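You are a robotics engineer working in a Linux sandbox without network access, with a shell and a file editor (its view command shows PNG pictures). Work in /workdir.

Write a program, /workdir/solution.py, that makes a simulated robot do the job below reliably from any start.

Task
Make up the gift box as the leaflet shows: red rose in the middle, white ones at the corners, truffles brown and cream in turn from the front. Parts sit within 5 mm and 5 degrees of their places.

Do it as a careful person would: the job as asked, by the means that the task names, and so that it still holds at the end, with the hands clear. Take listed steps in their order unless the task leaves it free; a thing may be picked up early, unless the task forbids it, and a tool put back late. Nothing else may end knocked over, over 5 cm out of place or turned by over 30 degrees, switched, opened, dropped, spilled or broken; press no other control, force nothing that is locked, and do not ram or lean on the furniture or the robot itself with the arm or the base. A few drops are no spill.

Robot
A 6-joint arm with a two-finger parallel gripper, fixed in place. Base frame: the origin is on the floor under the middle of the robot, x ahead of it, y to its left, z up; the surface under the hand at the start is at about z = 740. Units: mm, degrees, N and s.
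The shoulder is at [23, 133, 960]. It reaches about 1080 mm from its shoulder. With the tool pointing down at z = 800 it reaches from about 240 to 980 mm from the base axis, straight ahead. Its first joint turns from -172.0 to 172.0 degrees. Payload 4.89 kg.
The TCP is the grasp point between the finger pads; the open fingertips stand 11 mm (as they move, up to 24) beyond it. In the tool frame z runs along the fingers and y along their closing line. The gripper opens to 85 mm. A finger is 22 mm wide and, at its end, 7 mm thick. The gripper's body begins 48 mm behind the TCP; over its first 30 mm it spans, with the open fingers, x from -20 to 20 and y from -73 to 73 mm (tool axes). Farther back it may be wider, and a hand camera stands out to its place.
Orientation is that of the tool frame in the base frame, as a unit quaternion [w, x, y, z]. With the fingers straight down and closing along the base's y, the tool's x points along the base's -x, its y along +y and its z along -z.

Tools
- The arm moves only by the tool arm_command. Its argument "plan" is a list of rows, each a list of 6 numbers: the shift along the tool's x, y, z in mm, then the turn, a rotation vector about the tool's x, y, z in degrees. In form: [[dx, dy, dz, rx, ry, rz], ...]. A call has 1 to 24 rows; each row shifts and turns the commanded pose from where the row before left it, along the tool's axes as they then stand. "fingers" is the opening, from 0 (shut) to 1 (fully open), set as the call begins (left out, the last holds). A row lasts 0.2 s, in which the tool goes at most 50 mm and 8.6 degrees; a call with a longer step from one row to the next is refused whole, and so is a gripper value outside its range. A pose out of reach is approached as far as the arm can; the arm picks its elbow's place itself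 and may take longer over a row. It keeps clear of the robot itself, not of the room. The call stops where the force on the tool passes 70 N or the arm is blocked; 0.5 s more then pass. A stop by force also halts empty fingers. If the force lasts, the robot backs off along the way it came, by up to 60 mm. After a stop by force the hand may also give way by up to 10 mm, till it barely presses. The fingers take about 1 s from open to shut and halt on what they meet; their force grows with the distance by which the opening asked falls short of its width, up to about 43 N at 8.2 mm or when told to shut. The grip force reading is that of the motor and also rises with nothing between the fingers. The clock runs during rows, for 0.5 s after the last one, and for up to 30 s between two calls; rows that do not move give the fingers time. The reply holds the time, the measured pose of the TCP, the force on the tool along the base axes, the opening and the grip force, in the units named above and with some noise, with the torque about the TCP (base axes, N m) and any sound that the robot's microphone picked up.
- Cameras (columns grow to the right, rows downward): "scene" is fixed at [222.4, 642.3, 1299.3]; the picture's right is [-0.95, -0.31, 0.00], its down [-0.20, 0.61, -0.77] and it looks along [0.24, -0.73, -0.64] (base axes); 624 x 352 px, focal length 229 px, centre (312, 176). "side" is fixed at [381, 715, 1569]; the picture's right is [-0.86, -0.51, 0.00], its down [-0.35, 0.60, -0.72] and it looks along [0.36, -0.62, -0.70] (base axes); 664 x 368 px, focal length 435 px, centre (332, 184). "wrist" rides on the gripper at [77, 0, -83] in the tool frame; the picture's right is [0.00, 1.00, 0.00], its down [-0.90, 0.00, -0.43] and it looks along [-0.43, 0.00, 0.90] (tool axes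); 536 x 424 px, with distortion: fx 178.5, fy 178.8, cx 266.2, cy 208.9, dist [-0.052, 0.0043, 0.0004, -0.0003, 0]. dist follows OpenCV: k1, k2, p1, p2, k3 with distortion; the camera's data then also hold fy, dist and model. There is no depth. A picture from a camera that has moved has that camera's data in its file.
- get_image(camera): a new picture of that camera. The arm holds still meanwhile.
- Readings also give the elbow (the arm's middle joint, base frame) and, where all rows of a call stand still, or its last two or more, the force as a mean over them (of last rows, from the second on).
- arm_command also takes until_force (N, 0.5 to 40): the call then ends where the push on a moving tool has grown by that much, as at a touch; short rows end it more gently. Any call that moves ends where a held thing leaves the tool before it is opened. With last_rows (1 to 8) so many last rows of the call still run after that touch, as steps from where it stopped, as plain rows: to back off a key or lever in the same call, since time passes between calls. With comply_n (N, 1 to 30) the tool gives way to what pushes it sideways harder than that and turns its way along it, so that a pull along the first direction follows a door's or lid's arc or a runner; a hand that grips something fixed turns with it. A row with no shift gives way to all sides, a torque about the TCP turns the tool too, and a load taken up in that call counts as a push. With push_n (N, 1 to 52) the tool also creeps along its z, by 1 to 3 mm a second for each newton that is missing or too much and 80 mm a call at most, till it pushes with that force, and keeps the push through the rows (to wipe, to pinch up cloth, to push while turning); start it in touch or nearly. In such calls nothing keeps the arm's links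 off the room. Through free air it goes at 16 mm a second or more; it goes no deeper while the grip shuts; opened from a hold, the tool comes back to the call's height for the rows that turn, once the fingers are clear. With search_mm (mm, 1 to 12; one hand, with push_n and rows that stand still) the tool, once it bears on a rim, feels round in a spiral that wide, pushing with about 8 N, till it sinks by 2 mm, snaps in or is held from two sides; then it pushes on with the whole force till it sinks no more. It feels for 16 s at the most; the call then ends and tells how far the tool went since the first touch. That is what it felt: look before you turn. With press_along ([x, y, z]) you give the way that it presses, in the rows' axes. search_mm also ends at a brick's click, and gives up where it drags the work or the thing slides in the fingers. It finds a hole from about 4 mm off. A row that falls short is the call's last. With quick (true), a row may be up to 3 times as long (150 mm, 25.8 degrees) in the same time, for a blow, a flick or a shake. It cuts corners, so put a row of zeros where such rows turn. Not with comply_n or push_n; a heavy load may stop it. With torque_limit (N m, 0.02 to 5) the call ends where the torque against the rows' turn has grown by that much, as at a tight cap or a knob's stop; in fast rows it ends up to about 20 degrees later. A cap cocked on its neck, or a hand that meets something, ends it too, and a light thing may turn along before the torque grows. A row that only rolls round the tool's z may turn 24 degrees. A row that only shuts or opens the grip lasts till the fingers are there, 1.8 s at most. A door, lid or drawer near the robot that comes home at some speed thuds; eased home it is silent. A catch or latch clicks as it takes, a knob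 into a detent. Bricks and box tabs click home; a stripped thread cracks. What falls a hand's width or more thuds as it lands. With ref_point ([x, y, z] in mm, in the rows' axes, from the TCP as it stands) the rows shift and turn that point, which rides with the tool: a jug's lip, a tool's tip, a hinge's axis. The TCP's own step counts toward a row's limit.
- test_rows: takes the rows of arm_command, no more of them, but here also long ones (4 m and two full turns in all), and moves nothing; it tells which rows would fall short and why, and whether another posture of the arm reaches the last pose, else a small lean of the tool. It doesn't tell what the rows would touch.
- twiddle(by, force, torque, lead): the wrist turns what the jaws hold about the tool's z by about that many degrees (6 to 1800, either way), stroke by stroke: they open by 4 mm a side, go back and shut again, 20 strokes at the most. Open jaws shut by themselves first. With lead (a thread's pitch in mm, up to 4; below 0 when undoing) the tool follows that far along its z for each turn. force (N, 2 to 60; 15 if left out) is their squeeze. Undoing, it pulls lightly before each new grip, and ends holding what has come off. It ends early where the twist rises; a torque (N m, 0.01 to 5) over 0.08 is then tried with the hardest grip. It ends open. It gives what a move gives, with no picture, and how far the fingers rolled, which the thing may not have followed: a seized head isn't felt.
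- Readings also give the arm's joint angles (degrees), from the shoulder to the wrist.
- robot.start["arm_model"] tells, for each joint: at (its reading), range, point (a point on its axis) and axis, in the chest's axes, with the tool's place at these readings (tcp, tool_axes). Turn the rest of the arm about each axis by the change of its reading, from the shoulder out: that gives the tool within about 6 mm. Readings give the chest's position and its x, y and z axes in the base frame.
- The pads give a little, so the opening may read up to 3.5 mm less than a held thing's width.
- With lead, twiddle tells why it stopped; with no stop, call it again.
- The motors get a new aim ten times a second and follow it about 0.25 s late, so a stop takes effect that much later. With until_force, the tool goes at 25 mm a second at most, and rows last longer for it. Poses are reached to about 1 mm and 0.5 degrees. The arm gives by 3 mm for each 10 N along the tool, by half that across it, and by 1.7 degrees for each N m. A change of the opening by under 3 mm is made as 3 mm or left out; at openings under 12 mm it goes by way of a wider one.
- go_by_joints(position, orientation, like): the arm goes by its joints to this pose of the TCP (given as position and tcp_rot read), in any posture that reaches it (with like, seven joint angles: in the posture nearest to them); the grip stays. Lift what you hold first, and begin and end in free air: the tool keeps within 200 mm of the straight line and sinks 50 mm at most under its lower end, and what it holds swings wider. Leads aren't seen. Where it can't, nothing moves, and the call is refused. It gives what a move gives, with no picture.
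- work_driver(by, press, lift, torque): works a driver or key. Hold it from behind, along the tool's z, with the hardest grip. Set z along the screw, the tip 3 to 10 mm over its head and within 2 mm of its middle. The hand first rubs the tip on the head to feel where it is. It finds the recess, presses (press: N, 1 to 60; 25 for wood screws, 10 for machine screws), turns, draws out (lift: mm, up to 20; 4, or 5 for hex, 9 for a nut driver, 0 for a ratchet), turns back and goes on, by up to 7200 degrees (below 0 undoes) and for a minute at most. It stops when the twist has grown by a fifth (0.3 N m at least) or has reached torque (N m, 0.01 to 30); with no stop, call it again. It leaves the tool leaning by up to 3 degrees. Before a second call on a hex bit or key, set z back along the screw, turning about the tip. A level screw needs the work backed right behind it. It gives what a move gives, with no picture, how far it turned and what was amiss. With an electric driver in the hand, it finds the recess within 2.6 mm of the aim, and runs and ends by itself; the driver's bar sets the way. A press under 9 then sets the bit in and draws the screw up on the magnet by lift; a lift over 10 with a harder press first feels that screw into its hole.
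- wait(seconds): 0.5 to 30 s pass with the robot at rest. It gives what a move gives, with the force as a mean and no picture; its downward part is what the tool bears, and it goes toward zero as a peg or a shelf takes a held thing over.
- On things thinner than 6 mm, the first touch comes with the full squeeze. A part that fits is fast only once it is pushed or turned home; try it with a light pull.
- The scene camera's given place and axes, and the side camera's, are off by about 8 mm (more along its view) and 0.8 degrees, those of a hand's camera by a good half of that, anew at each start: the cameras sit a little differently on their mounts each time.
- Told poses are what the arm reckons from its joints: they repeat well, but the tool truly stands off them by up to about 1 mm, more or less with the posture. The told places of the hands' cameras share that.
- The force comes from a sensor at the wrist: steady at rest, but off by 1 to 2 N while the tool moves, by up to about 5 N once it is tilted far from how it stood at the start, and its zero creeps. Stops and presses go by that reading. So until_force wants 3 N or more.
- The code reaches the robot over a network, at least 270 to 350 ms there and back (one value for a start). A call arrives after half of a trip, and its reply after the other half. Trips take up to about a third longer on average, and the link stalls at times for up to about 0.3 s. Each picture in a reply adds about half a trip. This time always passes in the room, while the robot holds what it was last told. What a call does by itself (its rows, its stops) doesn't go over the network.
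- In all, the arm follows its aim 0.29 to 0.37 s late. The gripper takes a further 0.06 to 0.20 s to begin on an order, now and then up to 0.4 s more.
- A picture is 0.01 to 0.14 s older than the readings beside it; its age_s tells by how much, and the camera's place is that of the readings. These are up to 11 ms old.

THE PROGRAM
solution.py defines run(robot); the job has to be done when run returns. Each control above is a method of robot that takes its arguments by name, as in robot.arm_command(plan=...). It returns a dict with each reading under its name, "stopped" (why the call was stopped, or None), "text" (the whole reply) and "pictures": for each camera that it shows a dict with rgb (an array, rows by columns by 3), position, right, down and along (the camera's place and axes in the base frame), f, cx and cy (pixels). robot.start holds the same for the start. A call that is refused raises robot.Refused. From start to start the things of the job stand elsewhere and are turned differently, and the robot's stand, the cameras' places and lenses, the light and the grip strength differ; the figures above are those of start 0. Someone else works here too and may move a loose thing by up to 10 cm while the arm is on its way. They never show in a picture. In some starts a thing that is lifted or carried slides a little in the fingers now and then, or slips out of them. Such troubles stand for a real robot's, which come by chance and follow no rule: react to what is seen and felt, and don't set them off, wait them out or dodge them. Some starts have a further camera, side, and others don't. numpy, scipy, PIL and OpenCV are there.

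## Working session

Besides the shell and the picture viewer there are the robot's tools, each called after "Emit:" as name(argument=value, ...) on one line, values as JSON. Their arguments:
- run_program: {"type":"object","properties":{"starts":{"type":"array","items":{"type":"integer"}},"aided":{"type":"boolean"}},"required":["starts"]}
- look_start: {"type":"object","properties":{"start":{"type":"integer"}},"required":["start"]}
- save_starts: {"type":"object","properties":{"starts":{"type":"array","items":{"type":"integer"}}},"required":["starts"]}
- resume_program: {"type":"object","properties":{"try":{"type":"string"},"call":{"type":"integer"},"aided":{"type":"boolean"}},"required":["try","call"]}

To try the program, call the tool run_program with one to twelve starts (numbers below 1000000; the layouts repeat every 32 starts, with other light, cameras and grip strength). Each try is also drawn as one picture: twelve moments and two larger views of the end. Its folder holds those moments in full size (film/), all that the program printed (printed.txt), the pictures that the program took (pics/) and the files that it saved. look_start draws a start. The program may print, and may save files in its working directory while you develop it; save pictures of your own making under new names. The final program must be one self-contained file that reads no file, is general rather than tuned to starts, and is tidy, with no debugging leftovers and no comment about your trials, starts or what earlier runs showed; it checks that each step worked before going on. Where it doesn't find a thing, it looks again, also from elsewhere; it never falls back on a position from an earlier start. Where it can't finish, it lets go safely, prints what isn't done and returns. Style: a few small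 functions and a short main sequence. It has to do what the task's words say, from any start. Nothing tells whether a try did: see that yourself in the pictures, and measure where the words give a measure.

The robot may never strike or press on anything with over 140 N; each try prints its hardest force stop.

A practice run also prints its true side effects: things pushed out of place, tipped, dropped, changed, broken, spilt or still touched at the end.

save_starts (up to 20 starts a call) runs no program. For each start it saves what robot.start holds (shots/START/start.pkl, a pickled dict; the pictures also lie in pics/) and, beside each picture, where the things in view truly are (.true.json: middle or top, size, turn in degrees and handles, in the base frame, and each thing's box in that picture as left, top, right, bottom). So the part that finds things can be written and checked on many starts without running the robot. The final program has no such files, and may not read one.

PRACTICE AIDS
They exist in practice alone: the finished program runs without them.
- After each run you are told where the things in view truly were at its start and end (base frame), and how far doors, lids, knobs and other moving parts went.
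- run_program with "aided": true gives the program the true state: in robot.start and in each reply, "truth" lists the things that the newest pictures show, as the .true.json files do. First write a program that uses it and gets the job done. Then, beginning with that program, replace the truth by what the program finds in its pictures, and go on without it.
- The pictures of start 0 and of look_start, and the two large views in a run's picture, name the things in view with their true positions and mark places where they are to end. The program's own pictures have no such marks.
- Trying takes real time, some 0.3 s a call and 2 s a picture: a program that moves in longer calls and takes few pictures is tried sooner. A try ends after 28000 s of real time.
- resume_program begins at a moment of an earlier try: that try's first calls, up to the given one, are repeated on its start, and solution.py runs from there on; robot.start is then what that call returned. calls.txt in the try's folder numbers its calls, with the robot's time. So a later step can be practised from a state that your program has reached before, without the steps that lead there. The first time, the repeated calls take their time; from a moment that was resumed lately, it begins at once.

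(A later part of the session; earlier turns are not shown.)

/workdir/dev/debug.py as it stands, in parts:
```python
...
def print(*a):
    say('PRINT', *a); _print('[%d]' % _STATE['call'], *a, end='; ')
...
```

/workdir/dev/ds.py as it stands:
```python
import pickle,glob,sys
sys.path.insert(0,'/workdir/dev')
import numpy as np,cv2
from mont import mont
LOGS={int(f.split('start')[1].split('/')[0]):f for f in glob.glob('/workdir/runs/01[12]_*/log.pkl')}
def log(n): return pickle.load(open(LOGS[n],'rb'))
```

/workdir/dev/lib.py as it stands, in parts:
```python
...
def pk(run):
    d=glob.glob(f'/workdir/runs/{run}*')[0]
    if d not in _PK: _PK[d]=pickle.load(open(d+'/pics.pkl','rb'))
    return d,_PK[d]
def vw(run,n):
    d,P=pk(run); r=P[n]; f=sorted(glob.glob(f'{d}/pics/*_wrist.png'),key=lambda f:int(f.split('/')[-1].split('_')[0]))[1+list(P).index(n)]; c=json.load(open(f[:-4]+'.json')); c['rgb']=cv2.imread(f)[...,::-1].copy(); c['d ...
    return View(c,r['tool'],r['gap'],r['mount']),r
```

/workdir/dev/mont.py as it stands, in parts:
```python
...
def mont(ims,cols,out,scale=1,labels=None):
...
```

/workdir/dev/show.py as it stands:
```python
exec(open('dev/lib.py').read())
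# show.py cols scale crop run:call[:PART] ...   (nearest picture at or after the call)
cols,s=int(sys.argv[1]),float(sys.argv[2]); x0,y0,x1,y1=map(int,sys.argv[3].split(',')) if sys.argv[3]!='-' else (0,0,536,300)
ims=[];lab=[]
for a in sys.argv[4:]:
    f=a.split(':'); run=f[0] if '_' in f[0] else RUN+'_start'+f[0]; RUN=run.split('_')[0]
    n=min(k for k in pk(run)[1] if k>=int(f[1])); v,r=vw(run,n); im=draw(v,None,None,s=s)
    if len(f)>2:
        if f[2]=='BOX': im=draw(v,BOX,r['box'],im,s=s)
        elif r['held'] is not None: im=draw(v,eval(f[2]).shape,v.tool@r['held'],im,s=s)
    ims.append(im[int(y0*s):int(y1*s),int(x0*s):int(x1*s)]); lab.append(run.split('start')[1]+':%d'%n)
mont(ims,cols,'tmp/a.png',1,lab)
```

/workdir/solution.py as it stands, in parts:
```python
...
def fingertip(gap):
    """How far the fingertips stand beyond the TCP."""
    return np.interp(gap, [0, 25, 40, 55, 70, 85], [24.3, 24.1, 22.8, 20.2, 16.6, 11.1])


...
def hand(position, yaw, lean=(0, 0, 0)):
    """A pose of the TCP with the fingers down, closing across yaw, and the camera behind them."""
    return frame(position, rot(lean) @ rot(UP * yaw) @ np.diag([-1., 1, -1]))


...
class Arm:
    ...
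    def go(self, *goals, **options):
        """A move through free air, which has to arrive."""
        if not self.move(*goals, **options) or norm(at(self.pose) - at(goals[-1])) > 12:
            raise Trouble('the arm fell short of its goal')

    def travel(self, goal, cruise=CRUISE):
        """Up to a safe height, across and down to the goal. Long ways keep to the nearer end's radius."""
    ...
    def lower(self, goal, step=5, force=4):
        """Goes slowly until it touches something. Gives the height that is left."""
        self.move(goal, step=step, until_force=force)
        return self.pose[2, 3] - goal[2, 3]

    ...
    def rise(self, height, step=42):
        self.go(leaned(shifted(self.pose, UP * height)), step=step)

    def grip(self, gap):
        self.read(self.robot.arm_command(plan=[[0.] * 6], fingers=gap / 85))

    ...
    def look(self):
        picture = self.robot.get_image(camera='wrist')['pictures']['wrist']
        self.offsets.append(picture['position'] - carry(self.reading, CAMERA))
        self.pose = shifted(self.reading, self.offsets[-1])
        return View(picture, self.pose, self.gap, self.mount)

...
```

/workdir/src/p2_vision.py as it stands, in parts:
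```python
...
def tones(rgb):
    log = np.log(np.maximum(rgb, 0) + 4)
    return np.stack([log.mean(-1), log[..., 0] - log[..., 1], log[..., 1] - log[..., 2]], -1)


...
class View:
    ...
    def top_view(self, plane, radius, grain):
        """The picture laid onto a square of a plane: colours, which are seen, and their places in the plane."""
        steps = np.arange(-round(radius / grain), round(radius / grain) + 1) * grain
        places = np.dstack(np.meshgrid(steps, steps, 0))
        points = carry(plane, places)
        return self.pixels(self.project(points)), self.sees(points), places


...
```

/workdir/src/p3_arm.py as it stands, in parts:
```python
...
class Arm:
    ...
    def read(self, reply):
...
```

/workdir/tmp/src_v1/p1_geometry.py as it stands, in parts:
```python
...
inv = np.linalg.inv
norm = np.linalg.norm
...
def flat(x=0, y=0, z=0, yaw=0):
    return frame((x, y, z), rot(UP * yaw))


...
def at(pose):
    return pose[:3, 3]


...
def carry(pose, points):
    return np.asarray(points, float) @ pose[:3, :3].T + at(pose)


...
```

```bash
cd /workdir && sed -n '/INSPECT liner/,/does not sit/p' runs/018_start43/log.txt | cut -c1-170; sed -n '/INSPECT liner/,/does not sit/p' runs/018_start45/log.txt | grep -v "search\|plan" | cut -c1-120 | tail -12; grep -n "STOP\|fit white by\|search white" runs/018_start42/log.txt | cut -c1-150 | head -40;  python3 dev/show.py 3 1 - 018_start43:80 43:92 43:99 45:99 45:106 46:101
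```

```text
[65 142s] INSPECT liner
[67 145s]     fit white by (0.2 0.0 0.0 y0.0) 0.94
[67 145s]     fit black by (-4.2 -1.1 -0.7 y0.1 t0.5) 1.00
[67 145s] CENTRE liner
[68 147s]    grip 0.0 -> 0.0 f31.6 F[0.3, 0.6, 0.7]
[79 168s] INSTALL foam bar
[81 173s]     search green [[(846.4 -272.3 740.0 y-0.8) 0.99] [(849.6 -369.1 740.0 y-2.4) 0.96] [(902.0 -273.0 740.0 y-0.7) 0.40]]
[81 173s]   plan_grip foam bar green(846.4 -272.3 740.0 y-0.8)1.00 -> [(846.4 -272.3 788.5 y179.2) (846.4 -272.3 740.0 y-0.8)] 
[82 176s]    grip 62.0 -> 62.1 f0.0 F[-0.4, 0.3, 1.2]
[84 180s]     fit green by (0.1 -0.4 0.0 y-0.1) 0.92
[86 186s]   enter (846.5 -272.7 788.5 y179.1) 17 -> 0.34 
[87 187s]    grip 44.0 -> 48.0 f15.1 F[-0.3, 0.7, 3.9]
[88 189s] PUT foam bar
[90 194s]     fit white by (-0.2 0.5 0.0 y0.1) 0.98
[95 204s]   enter (707.6 -29.1 823.5 y90.0) 27 2.08 -> 0.94 
[96 206s]    grip 58.0 -> 57.6 f0.1 F[0.5, 0.3, 1.1]
[97 207s] INSPECT foam bar
[99 210s]     fit white by (0.2 -0.8 0.0 y-0.2) 0.97
[99 210s]     fit green by (5.7 0.4 16.5 y0.2 t10.8) 0.95
[101 212s]     fit white by (-0.0 0.0 0.0 y0.0) 0.99
[101 212s]     fit green by (5.1 0.2 14.3 y0.3 t9.1) 0.92
[101 212s] PRINT the foam bar does not sit in its place
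[92 193s]   enter (786.8 -251.7 788.5 y178.1) 17 -> -0.03 
[93 196s]    grip 44.0 -> 48.3 f11.0 F[0.2, -0.2, 0.3]
[94 197s] PUT foam bar
[96 202s]     fit white by (0.0 -0.6 0.0 y-0.1) 1.00
[102 213s]   enter (675.4 -29.5 823.5 y93.1) 27 2.08 -> 0.46 
[103 214s]    grip 58.3 -> 58.5 f0.0 F[-0.5, -0.1, 0.6]
[104 216s] INSPECT foam bar
[106 218s]     fit white by (0.2 0.3 0.0 y0.0) 1.00
[106 218s]     fit green by (4.6 0.3 16.4 y-0.2 t10.9) 0.92
[108 220s]     fit white by (-0.0 -0.0 0.0 y-0.0) 0.98
[108 220s]     fit green by (3.9 0.6 14.9 y-0.1 t8.9) 0.93
[108 220s] PRINT the foam bar does not sit in its place
2:[4 7s]     search white [[(791.6 47.3 735.3 y-88.0) 0.94]]
3:[7 15s]     search white [[(787.4 46.4 739.5 y-88.0) 0.93] [(786.8 63.5 739.7 y-88.0) 0.74] [(788.0 28.2 739.8 y-88.0) 0.58]]
4:[9 19s]     search white [[(790.0 47.3 740.1 y-88.0) 0.93] [(790.8 25.0 739.9 y-88.0) 0.58] [(789.5 60.1 739.9 y-88.0) 0.53]]
5:[11 23s]     search white [[(789.7 47.2 739.8 y-87.7) 0.94] [(788.9 64.7 739.7 y-87.7) 0.56] [(806.5 47.8 739.9 y-87.8) 0.53]]
6:[13 26s]     search white [[(789.7 46.9 740.1 y-87.7) 0.93] [(790.4 30.2 740.1 y-87.7) 0.55] [(806.7 47.6 740.1 y-87.6) 0.53]]
7:[15 30s]     search white [[(790.1 46.9 740.0 y-87.6) 0.89] [(789.1 69.7 740.1 y-87.6) 0.57] [(808.8 47.6 740.2 y-87.4) 0.28]]
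18:[34 82s]     fit white by (-0.1 -0.3 0.0 y0.1) 0.96
19:[40 95s]    STOP stopped in row 24: the force on the tool changed by as much   [793.3, -8.6, 797.2] [0.1, -0.2, 0.4] [0.04, 0.05, 0.01] 6.0
23:[44 101s]     fit white by (-0.0 0.1 0.0 y-0.1) 0.94
35:[58 125s]     fit white by (-0.2 -0.1 0.0 y0.0) 1.00
39:[68 142s]     fit white by (0.3 0.4 0.0 y0.0) 0.99
51:[94 195s]     fit white by (-0.2 0.1 0.0 y-0.0) 1.00
55:[104 212s]     fit white by (-0.0 -0.4 0.0 y-0.1) 1.00
57:[106 214s]     fit white by (0.0 -0.3 0.0 y0.0) 1.00
70:[130 263s]     fit white by (0.1 0.4 0.0 y0.0) 0.88
71:[132 266s]    STOP stopped in row 3: the force on the tool changed by as much a  [733.9, 83.8, 869.9] [0.3, -0.1, -1.5] [0.01, 0.05, 0.01] 48.0
73:[135 269s]     fit white by (-0.4 0.4 0.0 y-0.0) 0.91
74:[137 273s]    STOP stopped in row 4: the force on the tool changed by as much a  [734.7, 84.9, 866.8] [0.4, 0.3, -1.9] [-0.04, 0.05, -0.03] 48.0
76:[140 276s]     fit white by (0.1 -0.1 0.0 y0.1) 0.94
77:[142 279s]    STOP stopped in row 4: the force on the tool changed by as much a  [734.2, 83.9, 864.5] [0.4, -0.2, -1.3] [0.02, 0.05, -0.01] 48.0
79:[145 282s]     fit white by (0.2 -0.4 0.0 y-0.1) 0.94
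80:[147 285s]    STOP stopped in row 4: the force on the tool changed by as much a  [732.3, 85.1, 862.1] [0.1, 0.1, -1.5] [-0.02, 0.04, -0.02] 48.0
82:[150 288s]     fit white by (0.1 0.1 0.0 y-0.0) 0.96
83:[152 291s]    STOP stopped in row 4: the force on the tool changed by as much a  [733.2, 84.1, 861.4] [0.3, 0.1, -1.3] [0.0, 0.05, -0.01] 48.0
85:[155 294s]     fit white by (0.0 -0.1 0.0 y-0.0) 0.94
86:[157 298s]    STOP stopped in row 4: the force on the tool changed by as much a  [734.8, 84.8, 861.1] [0.3, 0.4, -0.6] [-0.01, 0.06, -0.01] 48.0
99:[177 337s]     fit white by (-0.2 0.4 0.0 y0.0) 0.94
100:[179 340s]    STOP stopped in row 3: the force on the tool changed by as much a  [734.7, 84.6, 870.2] [0.3, 0.1, -1.1] [-0.01, 0.05, -0.02] 48.0
102:[182 342s]     fit white by (-0.2 -0.3 0.0 y-0.1) 1.00
103:[184 346s]    STOP stopped in row 4: the force on the tool changed by as much a  [733.0, 84.4, 866.8] [0.1, -0.5, -1.2] [0.08, 0.02, 0.01] 48.0
105:[187 348s]     fit white by (0.2 -0.2 0.0 y0.1) 1.00
106:[189 352s]    STOP stopped in row 4: the force on the tool changed by as much a  [734.9, 83.3, 866.7] [0.7, 0.0, -1.4] [0.0, 0.08, -0.02] 48.0
108:[192 354s]     fit white by (-0.0 0.7 0.0 y0.0) 0.98
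109:[194 358s]    STOP stopped in row 4: the force on the tool changed by as much a  [732.8, 84.5, 864.7] [0.5, 0.2, -1.2] [-0.02, 0.07, -0.02] 47.5
111:[197 360s]     fit white by (0.0 -0.2 0.0 y-0.1) 1.00
112:[199 364s]    STOP stopped in row 4: the force on the tool changed by as much a  [733.7, 82.8, 863.8] [0.5, 0.2, -1.2] [-0.04, 0.08, -0.01] 47.5
114:[202 366s]     fit white by (-0.1 0.1 0.0 y-0.0) 0.98
115:[204 370s]    STOP stopped in row 4: the force on the tool changed by as much a  [734.5, 85.7, 862.5] [0.2, -0.1, -1.2] [0.02, 0.04, 0.0] 47.5
119:[210 386s]    STOP stopped in row 20: the force on the tool changed by as much   [931.3, -136.3, 789.5] [1.0, -0.3, 0.4] [0.02, 0.14, 0.0] 48.0
129:[224 409s]     fit white by (-0.0 -0.2 0.0 y0.1) 1.00
```

View /workdir/tmp/a.png

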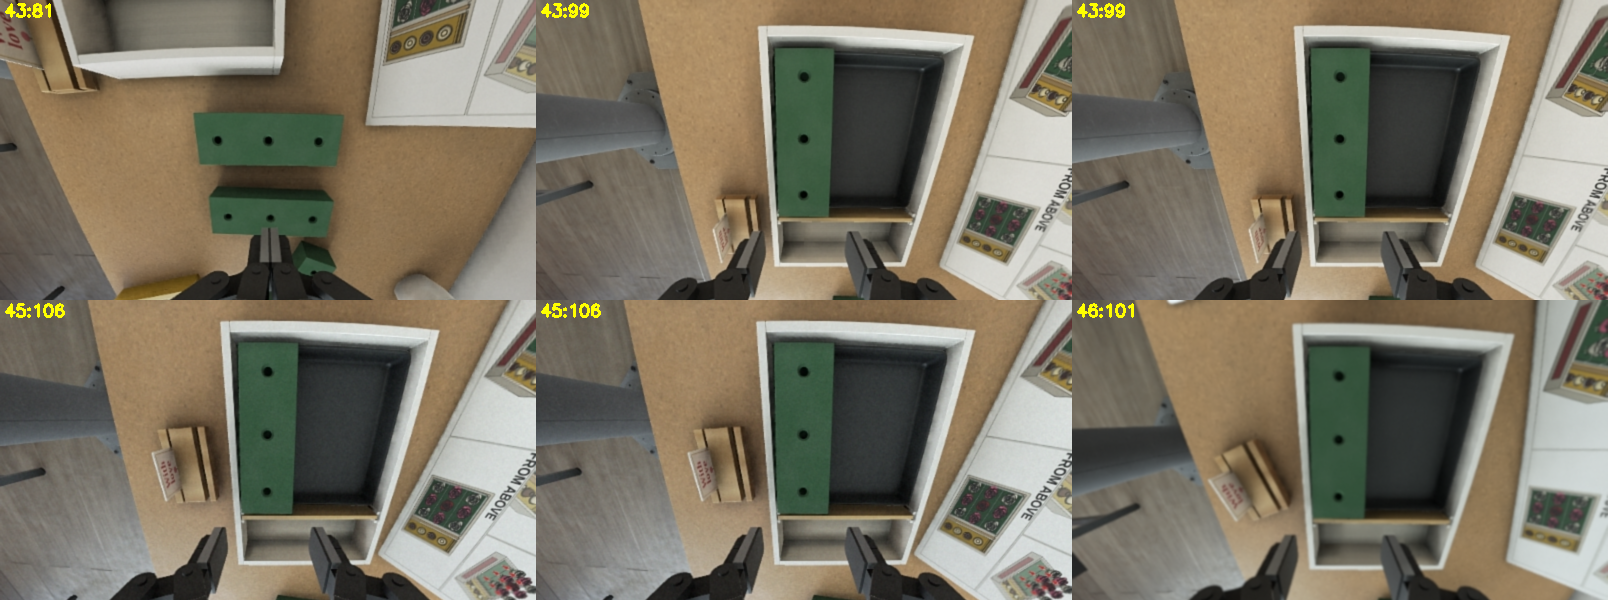

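```bash
cd /workdir && sed -n '/^\[45[0-9]/,/^\[464/p' runs/018_start39/log.txt | cut -c1-200; grep -B6 "364 .*fell short" runs/018_start39/log.txt | cut -c1-200; sed -n '362,366p;458,465p' runs/018_start39/calls.txt | cut -c1-200; grep "search white\|fit white" runs/018_start42/log.txt | awk 'NR>22' | grep -v "by (-\?0\.[0-9] -\?0\.[0-9]" | head -5 | cut -c1-150; grep "STOP" runs/018_start42/log.txt | grep -v "changed by as much" | cut -c1-200
```

```text
[452 892s]   see_stem v -> None [-19.5  13.8  93.1]
[452 892s]     fit white by (0.1 -0.4 0.0 y-0.1) 1.00
[452 892s]     fit green by (0.2 0.0 0.0 y0.1) 0.77
[452 892s]   see_built v foam bar -> True (-38.1 -57.5 12.0 y-0.2)
[458 904s]    STOP stopped in row 7: the force on the tool changed by as much a  [714.5, 58.4, 885.6] [0.1, -0.2, -0.5] [0.07, 0.08, 0.01] 35.1
[458 904s]   enter (713.5 60.3 845.2 y121.9 t14.4) 47 2.50 -> 40.81 
[461 907s] PRINT the rose's stem is not in sight
[461 907s] PUT_BACK white rose
[462 911s] PRINT the arm fell short of its goal
[462 911s] PUT_BACK white rose
[463 912s] PRINT the arm fell short of its goal
[463 912s] PUT_BACK white rose
[464 913s] PRINT the arm fell short of its goal
[359 724s]   enter (798.7 356.0 838.1 y-133.0) 22 -> 0.10 
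[360 725s]    grip 43.0 -> 43.3 f0.1 F[0.3, 0.2, 0.0]
[361 727s]    grip 40.0 -> 40.0 f0.0 F[0.5, 0.6, -0.2]
[362 729s]    grip 37.0 -> 37.2 f0.4 F[0.5, 0.5, -0.3]
[363 730s]    grip 34.0 -> 32.8 f19.6 F[0.0, 0.4, 1.7]
[364 731s]    STOP stopped in row 1: the held thing left the tool; the commande  [798.7, 354.7, 850.2] [0.2, 0.4, -0.7] [0.0, 0.06, -0.01] 34.9
[364 731s] PRINT the arm fell short of its goal
362 728.7 s arm_command
363 730.2 s arm_command
364 731.2 s arm_command
365 732.6 s arm_command
366 734.0 s arm_command
458 903.7 s arm_command
459 905.1 s arm_command
460 906.6 s arm_command
461 906.9 s get_image
462 910.8 s arm_command
463 912.0 s arm_command
464 913.2 s arm_command
465 914.4 s arm_command
[322 573s]     fit white by (1.4 0.1 0.0 y0.4) 0.01
[322 573s]     search white [[(832.4 84.6 740.0 y-83.2) 0.96] [(824.8 147.7 740.0 y-83.3) 0.62] [(826.6 132.8 740.0 y-83.3) 0.62]]
[324 575s]     fit white by (1.3 1.3 0.0 y0.4) 0.00
[324 575s]     search white [[(874.6 118.8 740.0 y-75.7) 0.98] [(863.7 161.1 740.0 y-75.7) 0.62] [(849.7 216.5 740.0 y-75.7) 0.58]]
[326 578s]     fit white by (-1.2 -0.1 0.0 y-1.9) 0.08
```

```bash
cd /workdir && sed -n '/^\[43[89]/,/^\[452/p' runs/018_start39/log.txt | cut -c1-160; grep "see_stem\|enter.* 47 \|grip 3[14]" runs/018_start39/log.txt | cut -c1-120; python3 - <<'E'
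exec(open('dev/lib.py').read())
d,P=pk('018_start39')
for n,r in P.items():
    if n>340 and r['held'] is not None:
        t=min([t for t in r['truth'] if 'rose' in t['name']],key=lambda t:norm(np.array(t['centre'])-at(r['tool'])))
        print(n,carry(inv(r['tool']),t['centre']).round(),t['tilt'],t['size'])
E
python3 dev/show.py 3 2 140,100,400,330 018_start39:430 39:442 39:452 39:461 39:377 39:402
```

```text
[438 869s]    grip 40.0 -> 40.0 f0.1 F[0.4, 0.8, 0.1]
[439 871s]    grip 37.0 -> 37.2 f0.2 F[0.0, 0.7, 0.1]
[440 873s]    grip 34.0 -> 34.0 f22.8 F[0.4, 0.8, 0.6]
[441 875s] PUT white rose
[443 879s]   see_stem v -> None [-8.5 -0.4 93.1]
[443 879s]     fit white by (0.1 0.8 0.0 y0.0) 0.97
[443 879s]     fit green by (0.8 -0.7 0.0 y0.1) 0.75
[443 879s]   see_built v foam bar -> True (-38.3 -57.5 12.0 y-0.3)
[449 890s]    STOP stopped in row 5: the force on the tool changed by as much a  [715.0, 59.5, 888.0] [0.5, 0.2, -1.0] [0.03, 0.07, 0.02] 35.1
[449 890s]   enter (713.9 60.4 842.5 y123.2 t5.2) 47 2.50 -> 45.83 
[452 892s]   see_stem v -> None [-19.5  13.8  93.1]
[228 463s]    grip 31.6 -> 31.6 f0.0 F[0.3, 0.9, 0.1]
[316 639s]    grip 34.0 -> 35.6 f2.8 F[0.4, 0.7, 0.3]
[319 646s]   see_stem v -> None [-0.   4.5 93.1]
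[325 660s]   enter (781.7 102.8 842.3 y123.4 t2.8) 47 2.50 -> 2.39 
[340 686s]    grip 34.0 -> 36.8 f4.7 F[0.2, 0.8, -0.7]
[343 690s]   see_stem v -> None [-3.5 -5.8 93.1]
[346 701s]   enter (845.5 144.8 842.4 y123.5 t4.2) 47 2.50 -> 2.15 
[363 730s]    grip 34.0 -> 32.8 f19.6 F[0.0, 0.4, 1.7]
[385 767s]    grip 34.0 -> 34.4 f0.5 F[-0.2, 1.3, 0.7]
[386 769s]    grip 31.0 -> 33.2 f7.1 F[0.2, 1.5, 0.4]
[389 774s]   see_stem v -> None [-3.   7.4 93.1]
[395 789s]   enter (823.6 37.4 842.5 y123.3 t4.9) 47 2.50 -> 2.67 
[412 819s]    grip 34.0 -> 35.6 f4.2 F[0.3, 0.6, 0.0]
[416 828s]   see_stem v -> None [-4.5  3.1 93.1]
[422 843s]   enter (737.0 168.0 842.3 y123.2 t3.3) 47 2.50 -> 1.74 
[440 873s]    grip 34.0 -> 34.0 f22.8 F[0.4, 0.8, 0.6]
[443 879s]   see_stem v -> None [-8.5 -0.4 93.1]
[449 890s]   enter (713.9 60.4 842.5 y123.2 t5.2) 47 2.50 -> 45.83 
[452 892s]   see_stem v -> None [-19.5  13.8  93.1]
[458 904s]   enter (713.5 60.3 845.2 y121.9 t14.4) 47 2.50 -> 40.81 
343 [-1. -3. 43.] 3 [50.0, 38.0, 98.0]
389 [-2.  5. 44.] 6 [50.0, 38.0, 98.0]
416 [-2.  2. 43.] 3 [50.0, 38.0, 98.0]
443 [-3.  3. 44.] 4 [50.0, 38.0, 98.0]
452 [-2.  2. 43.] 6 [50.0, 38.0, 98.0]
461 [-1.  3. 43.] 12 [50.0, 38.0, 98.0]
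```

View /workdir/tmp/a.png

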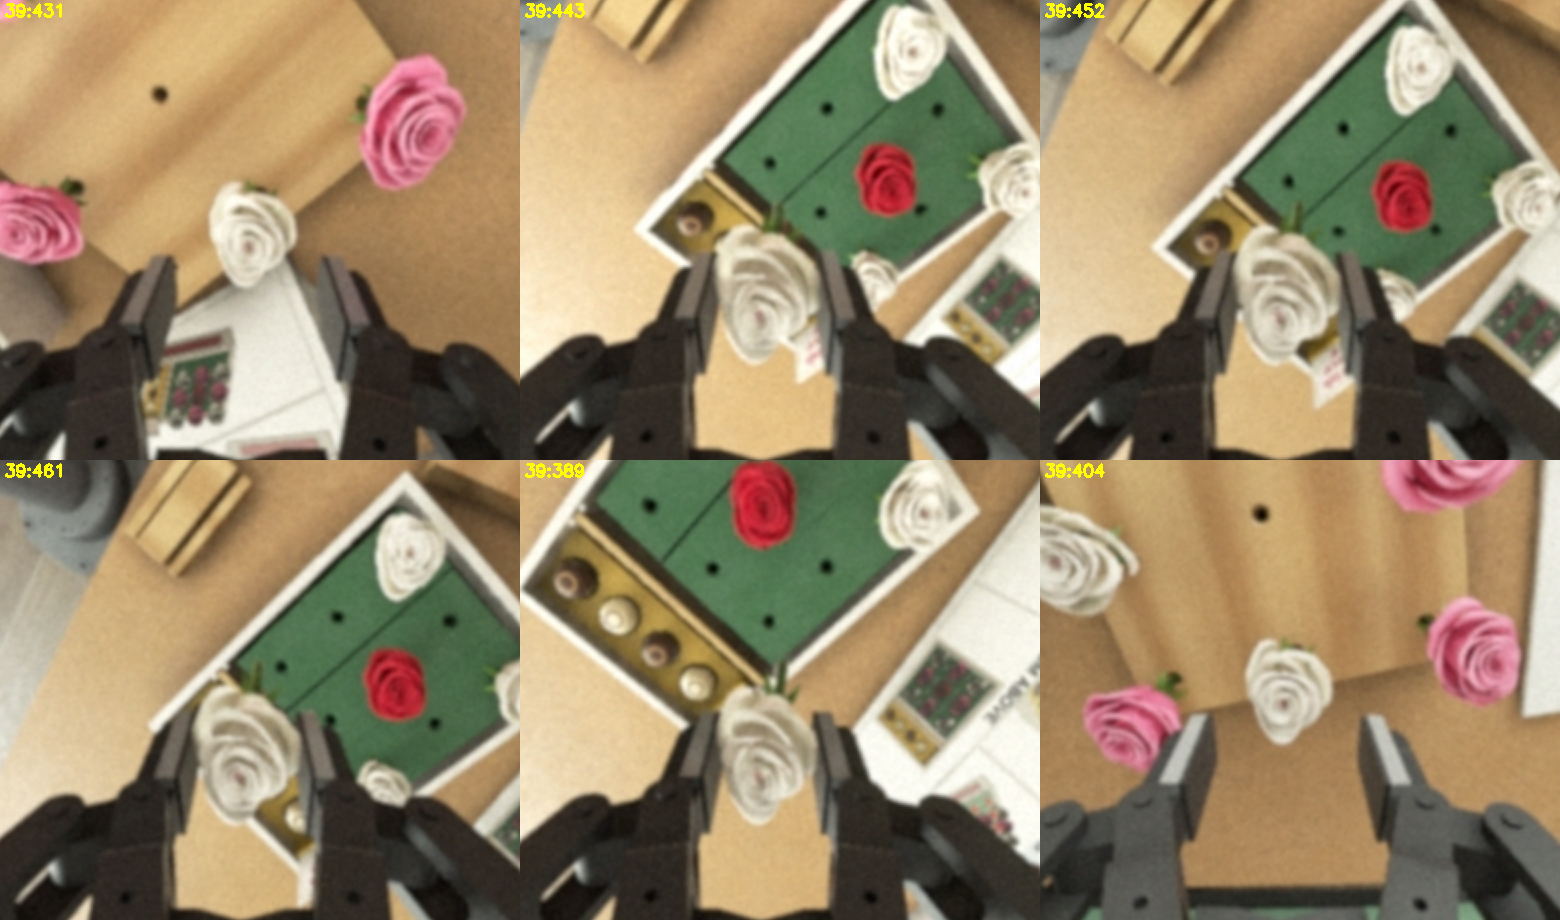

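```bash
cd /workdir && cat > tmp/t36.py <<'E'
exec(open('dev/lib.py').read())
ims=[];lab=[]
for run in ('016_start32','016_start33','016_start35','016_start37','018_start39'):
    d,P=pk(run); k=0; last=0
    for n,r in P.items():
        if r['held'] is None or abs(r['held'][2,3]-93)>3 or n-last<15: continue
        last=n; v,_=vw(run,n)
        if v.tool[2,3]<900: continue
        rgb,_,_=v.top_view(v.tool@flat(z=93),24,.5); t=tones(rgb)
        a=rgb[...,::-1].clip(0,255); b=np.dstack([(t[...,0]-3)*100,(t[...,2])*200,(.4-t[...,1])*250]).clip(0,255)
        ims.append(cv2.resize(np.vstack([np.rot90(a),np.rot90(b)]).astype(np.uint8),None,fx=1.3,fy=1.3)); lab.append(run[-2:]+':%d'%n); k+=1
        if k>4: break
mont(ims,12,'tmp/a.png',1,lab)
E
python3 tmp/t36.py
```

```text
(no output)
```

View /workdir/tmp/a.png

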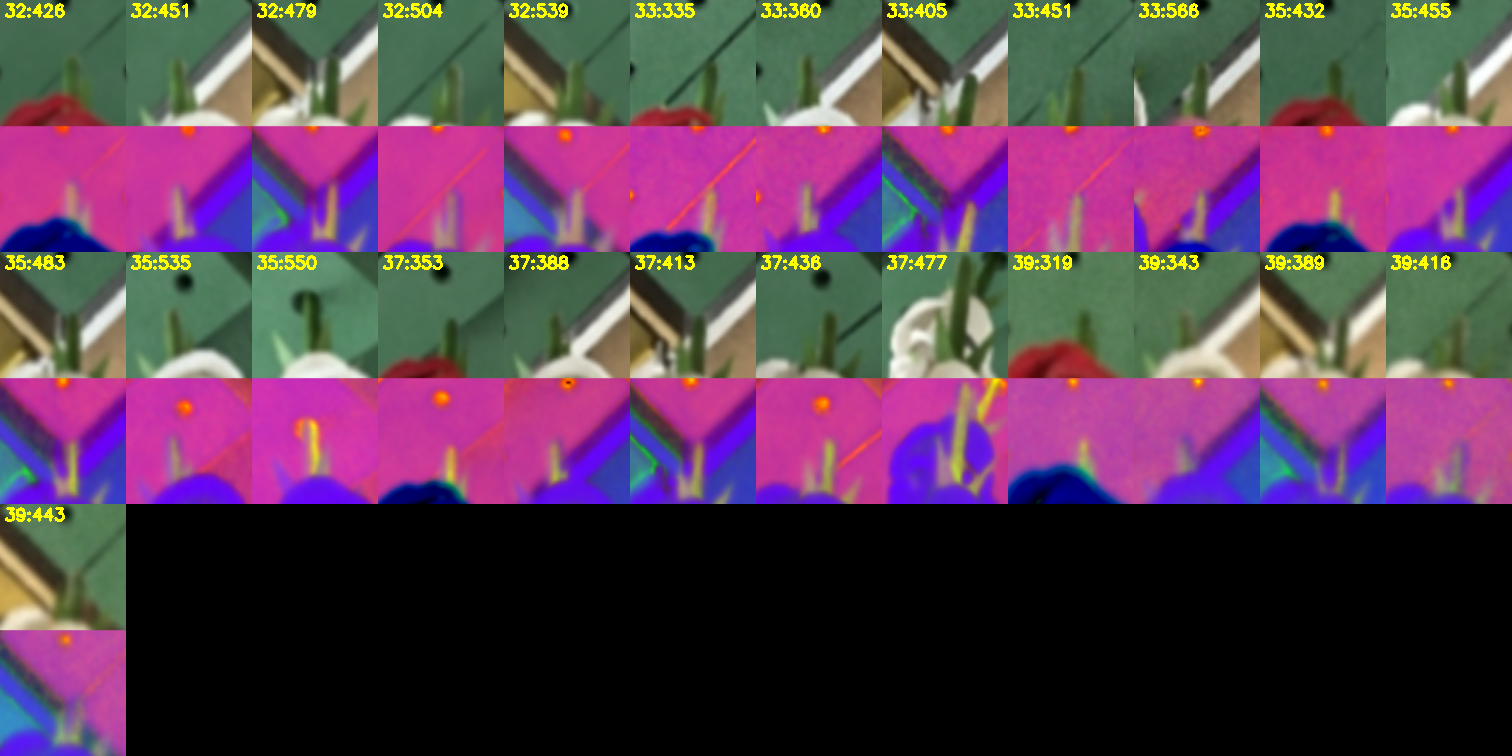

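```bash
cd /workdir && cat src/p[0-9]_*.py > solution.py && python3 - <<'E'
exec(open('dev/lib.py').read())
r=pk('018_start43')[1][67]
open('solution.py','a').write('''
def run(robot):
    class R:
        start=robot.start
        def arm_command(s,**k):
            s.last=robot.arm_command(**k); return s.last
        def get_image(s,**k):
            s.last=robot.get_image(**k); return s.last
    rb=R(); arm=Arm(rb); box=np.array(%r); arm.mount=np.array(%r); arm.look()
    def tr():
        T=rb.last['truth']; b=[t for t in T if 'box' in t['name']][0]; l=[t for t in T if 'liner' in t['name']][0]
        return (box[:3,:3].T@(np.array(l['centre'])-b['centre']))[:2].round().tolist()
    place=box@flat(-38.3,0,8); P=lambda x,y,z=26: place@hand([x,y,z+fingertip(0)],0)
    print(tr()); arm.grip(0); arm.travel(P(0,0,71)); arm.lower(P(0,0))
    for z in (26,32):
      for x in (60,64,66,68,70,72,74,0,-60,-64,-66,-68,-70,-72,-74,0):
        arm.go(P(x,0,z),step=4 if abs(x)>60 else 20); print(x,'%%.1f'%%carry(inv(place),at(arm.pose))[0],tr()[0],end=' | ')
      print()
    arm.rise(60)
'''%(r['box'].tolist(),r['mount'].tolist()))
E
```

```text
(no output)
```

Emit:
resume_program(try="018_start43", call=67, aided=true)

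```text
start 43: the program ran to its end; ended at 200 s after 37 calls; force stops 0; side effects: none; picture: runs/019_start43/film.png
truly, at the start (base frame, mm): wooden gift box middle [761.0, -65.0, 770.0], turned -90.0 degrees; plywood divider middle [623.0, -160.0, 771.0], turned 0.0 degrees; plastic liner middle [653.0, -369.0, 758.0], turned 9.0 degrees; foam bar middle [845.0, -270.0, 762.0], turned -1.0 degrees; foam bar middle [848.0, -367.0, 762.0], turned -2.0 degrees; foam bar middle [895.0, -516.0, 762.0], turned 66.0 degrees; short rose middle [753.0, 348.0, 795.0], turned -73.0 degrees; short rose middle [825.0, 372.0, 795.0], turned -33.0 degrees; short rose middle [724.0, 183.0, 795.0], turned 7.0 degrees; short rose middle [795.0, 205.0, 795.0], turned 47.0 degrees; short rose middle [871.0, 225.0, 795.0], turned 87.0 degrees; short rose middle [677.0, 326.0, 795.0], turned 127.0 degrees; short rose middle [845.0, 298.0, 795.0], turned 167.0 degrees; short rose middle [702.0, 253.0, 795.0], turned -153.0 degrees; short rose middle [774.0, 275.0, 795.0], turned -113.0 degrees; truffle insert middle [636.0, -560.0, 765.0], turned 106.0 degrees
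truly, at the end (base frame, mm): wooden gift box middle [761.0, -67.0, 770.0], turned -90.0 degrees; plywood divider middle [761.0, -124.0, 773.0], turned 90.0 degrees; plastic liner middle [760.0, -25.0, 766.0], turned 90.0 degrees; foam bar middle [845.0, -270.0, 762.0], turned -1.0 degrees; foam bar middle [848.0, -367.0, 762.0], turned -2.0 degrees; foam bar middle [895.0, -516.0, 762.0], turned 66.0 degrees; short rose middle [753.0, 348.0, 795.0], turned -73.0 degrees; short rose middle [825.0, 372.0, 795.0], turned -33.0 degrees; short rose middle [724.0, 183.0, 795.0], turned 7.0 degrees; short rose middle [795.0, 205.0, 795.0], turned 47.0 degrees; short rose middle [871.0, 225.0, 795.0], turned 87.0 degrees; short rose middle [677.0, 326.0, 795.0], turned 127.0 degrees; short rose middle [845.0, 298.0, 795.0], turned 167.0 degrees; short rose middle [702.0, 253.0, 795.0], turned -153.0 degrees; short rose middle [774.0, 275.0, 795.0], turned -113.0 degrees; truffle insert middle [636.0, -560.0, 765.0], turned 106.0 degrees
[-38.0, -1.0]
60 60.4 -38.0 | 64 64.1 -38.0 | 66 65.8 -38.0 | 68 67.8 -38.0 | 70 70.5 -37.0 | 72 71.2 -37.0 | 74 73.2 -37.0 | 0 1.5 -37.0 | -60 -60.4 -37.0 | -64 -63.3 -37.0 | -66 -66.4 -37.0 | -68 -68.1 -38.0 | -70 -69.8 -40.0 | -72 -71.9 -42.0 | -74 -72.7 -42.0 | 0 -1.7 -42.0 | 
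60 60.5 -42.0 | 64 63.9 -42.0 | 66 65.9 -42.0 | 68 67.9 -41.0 | 70 69.7 -39.0 | 72 72.5 -37.0 | 74 73.3 -36.0 | 0 0.9 -36.0 | -60 -60.5 -36.0 | -64 -63.3 -36.0 | -66 -66.4 -36.0 | -68 -68.6 -38.0 | -70 -70.2 -39.0 | -72 -71.0 -40.0 | -74 -73.0 -42.0 | 0 -1.3 -42.0 |
```

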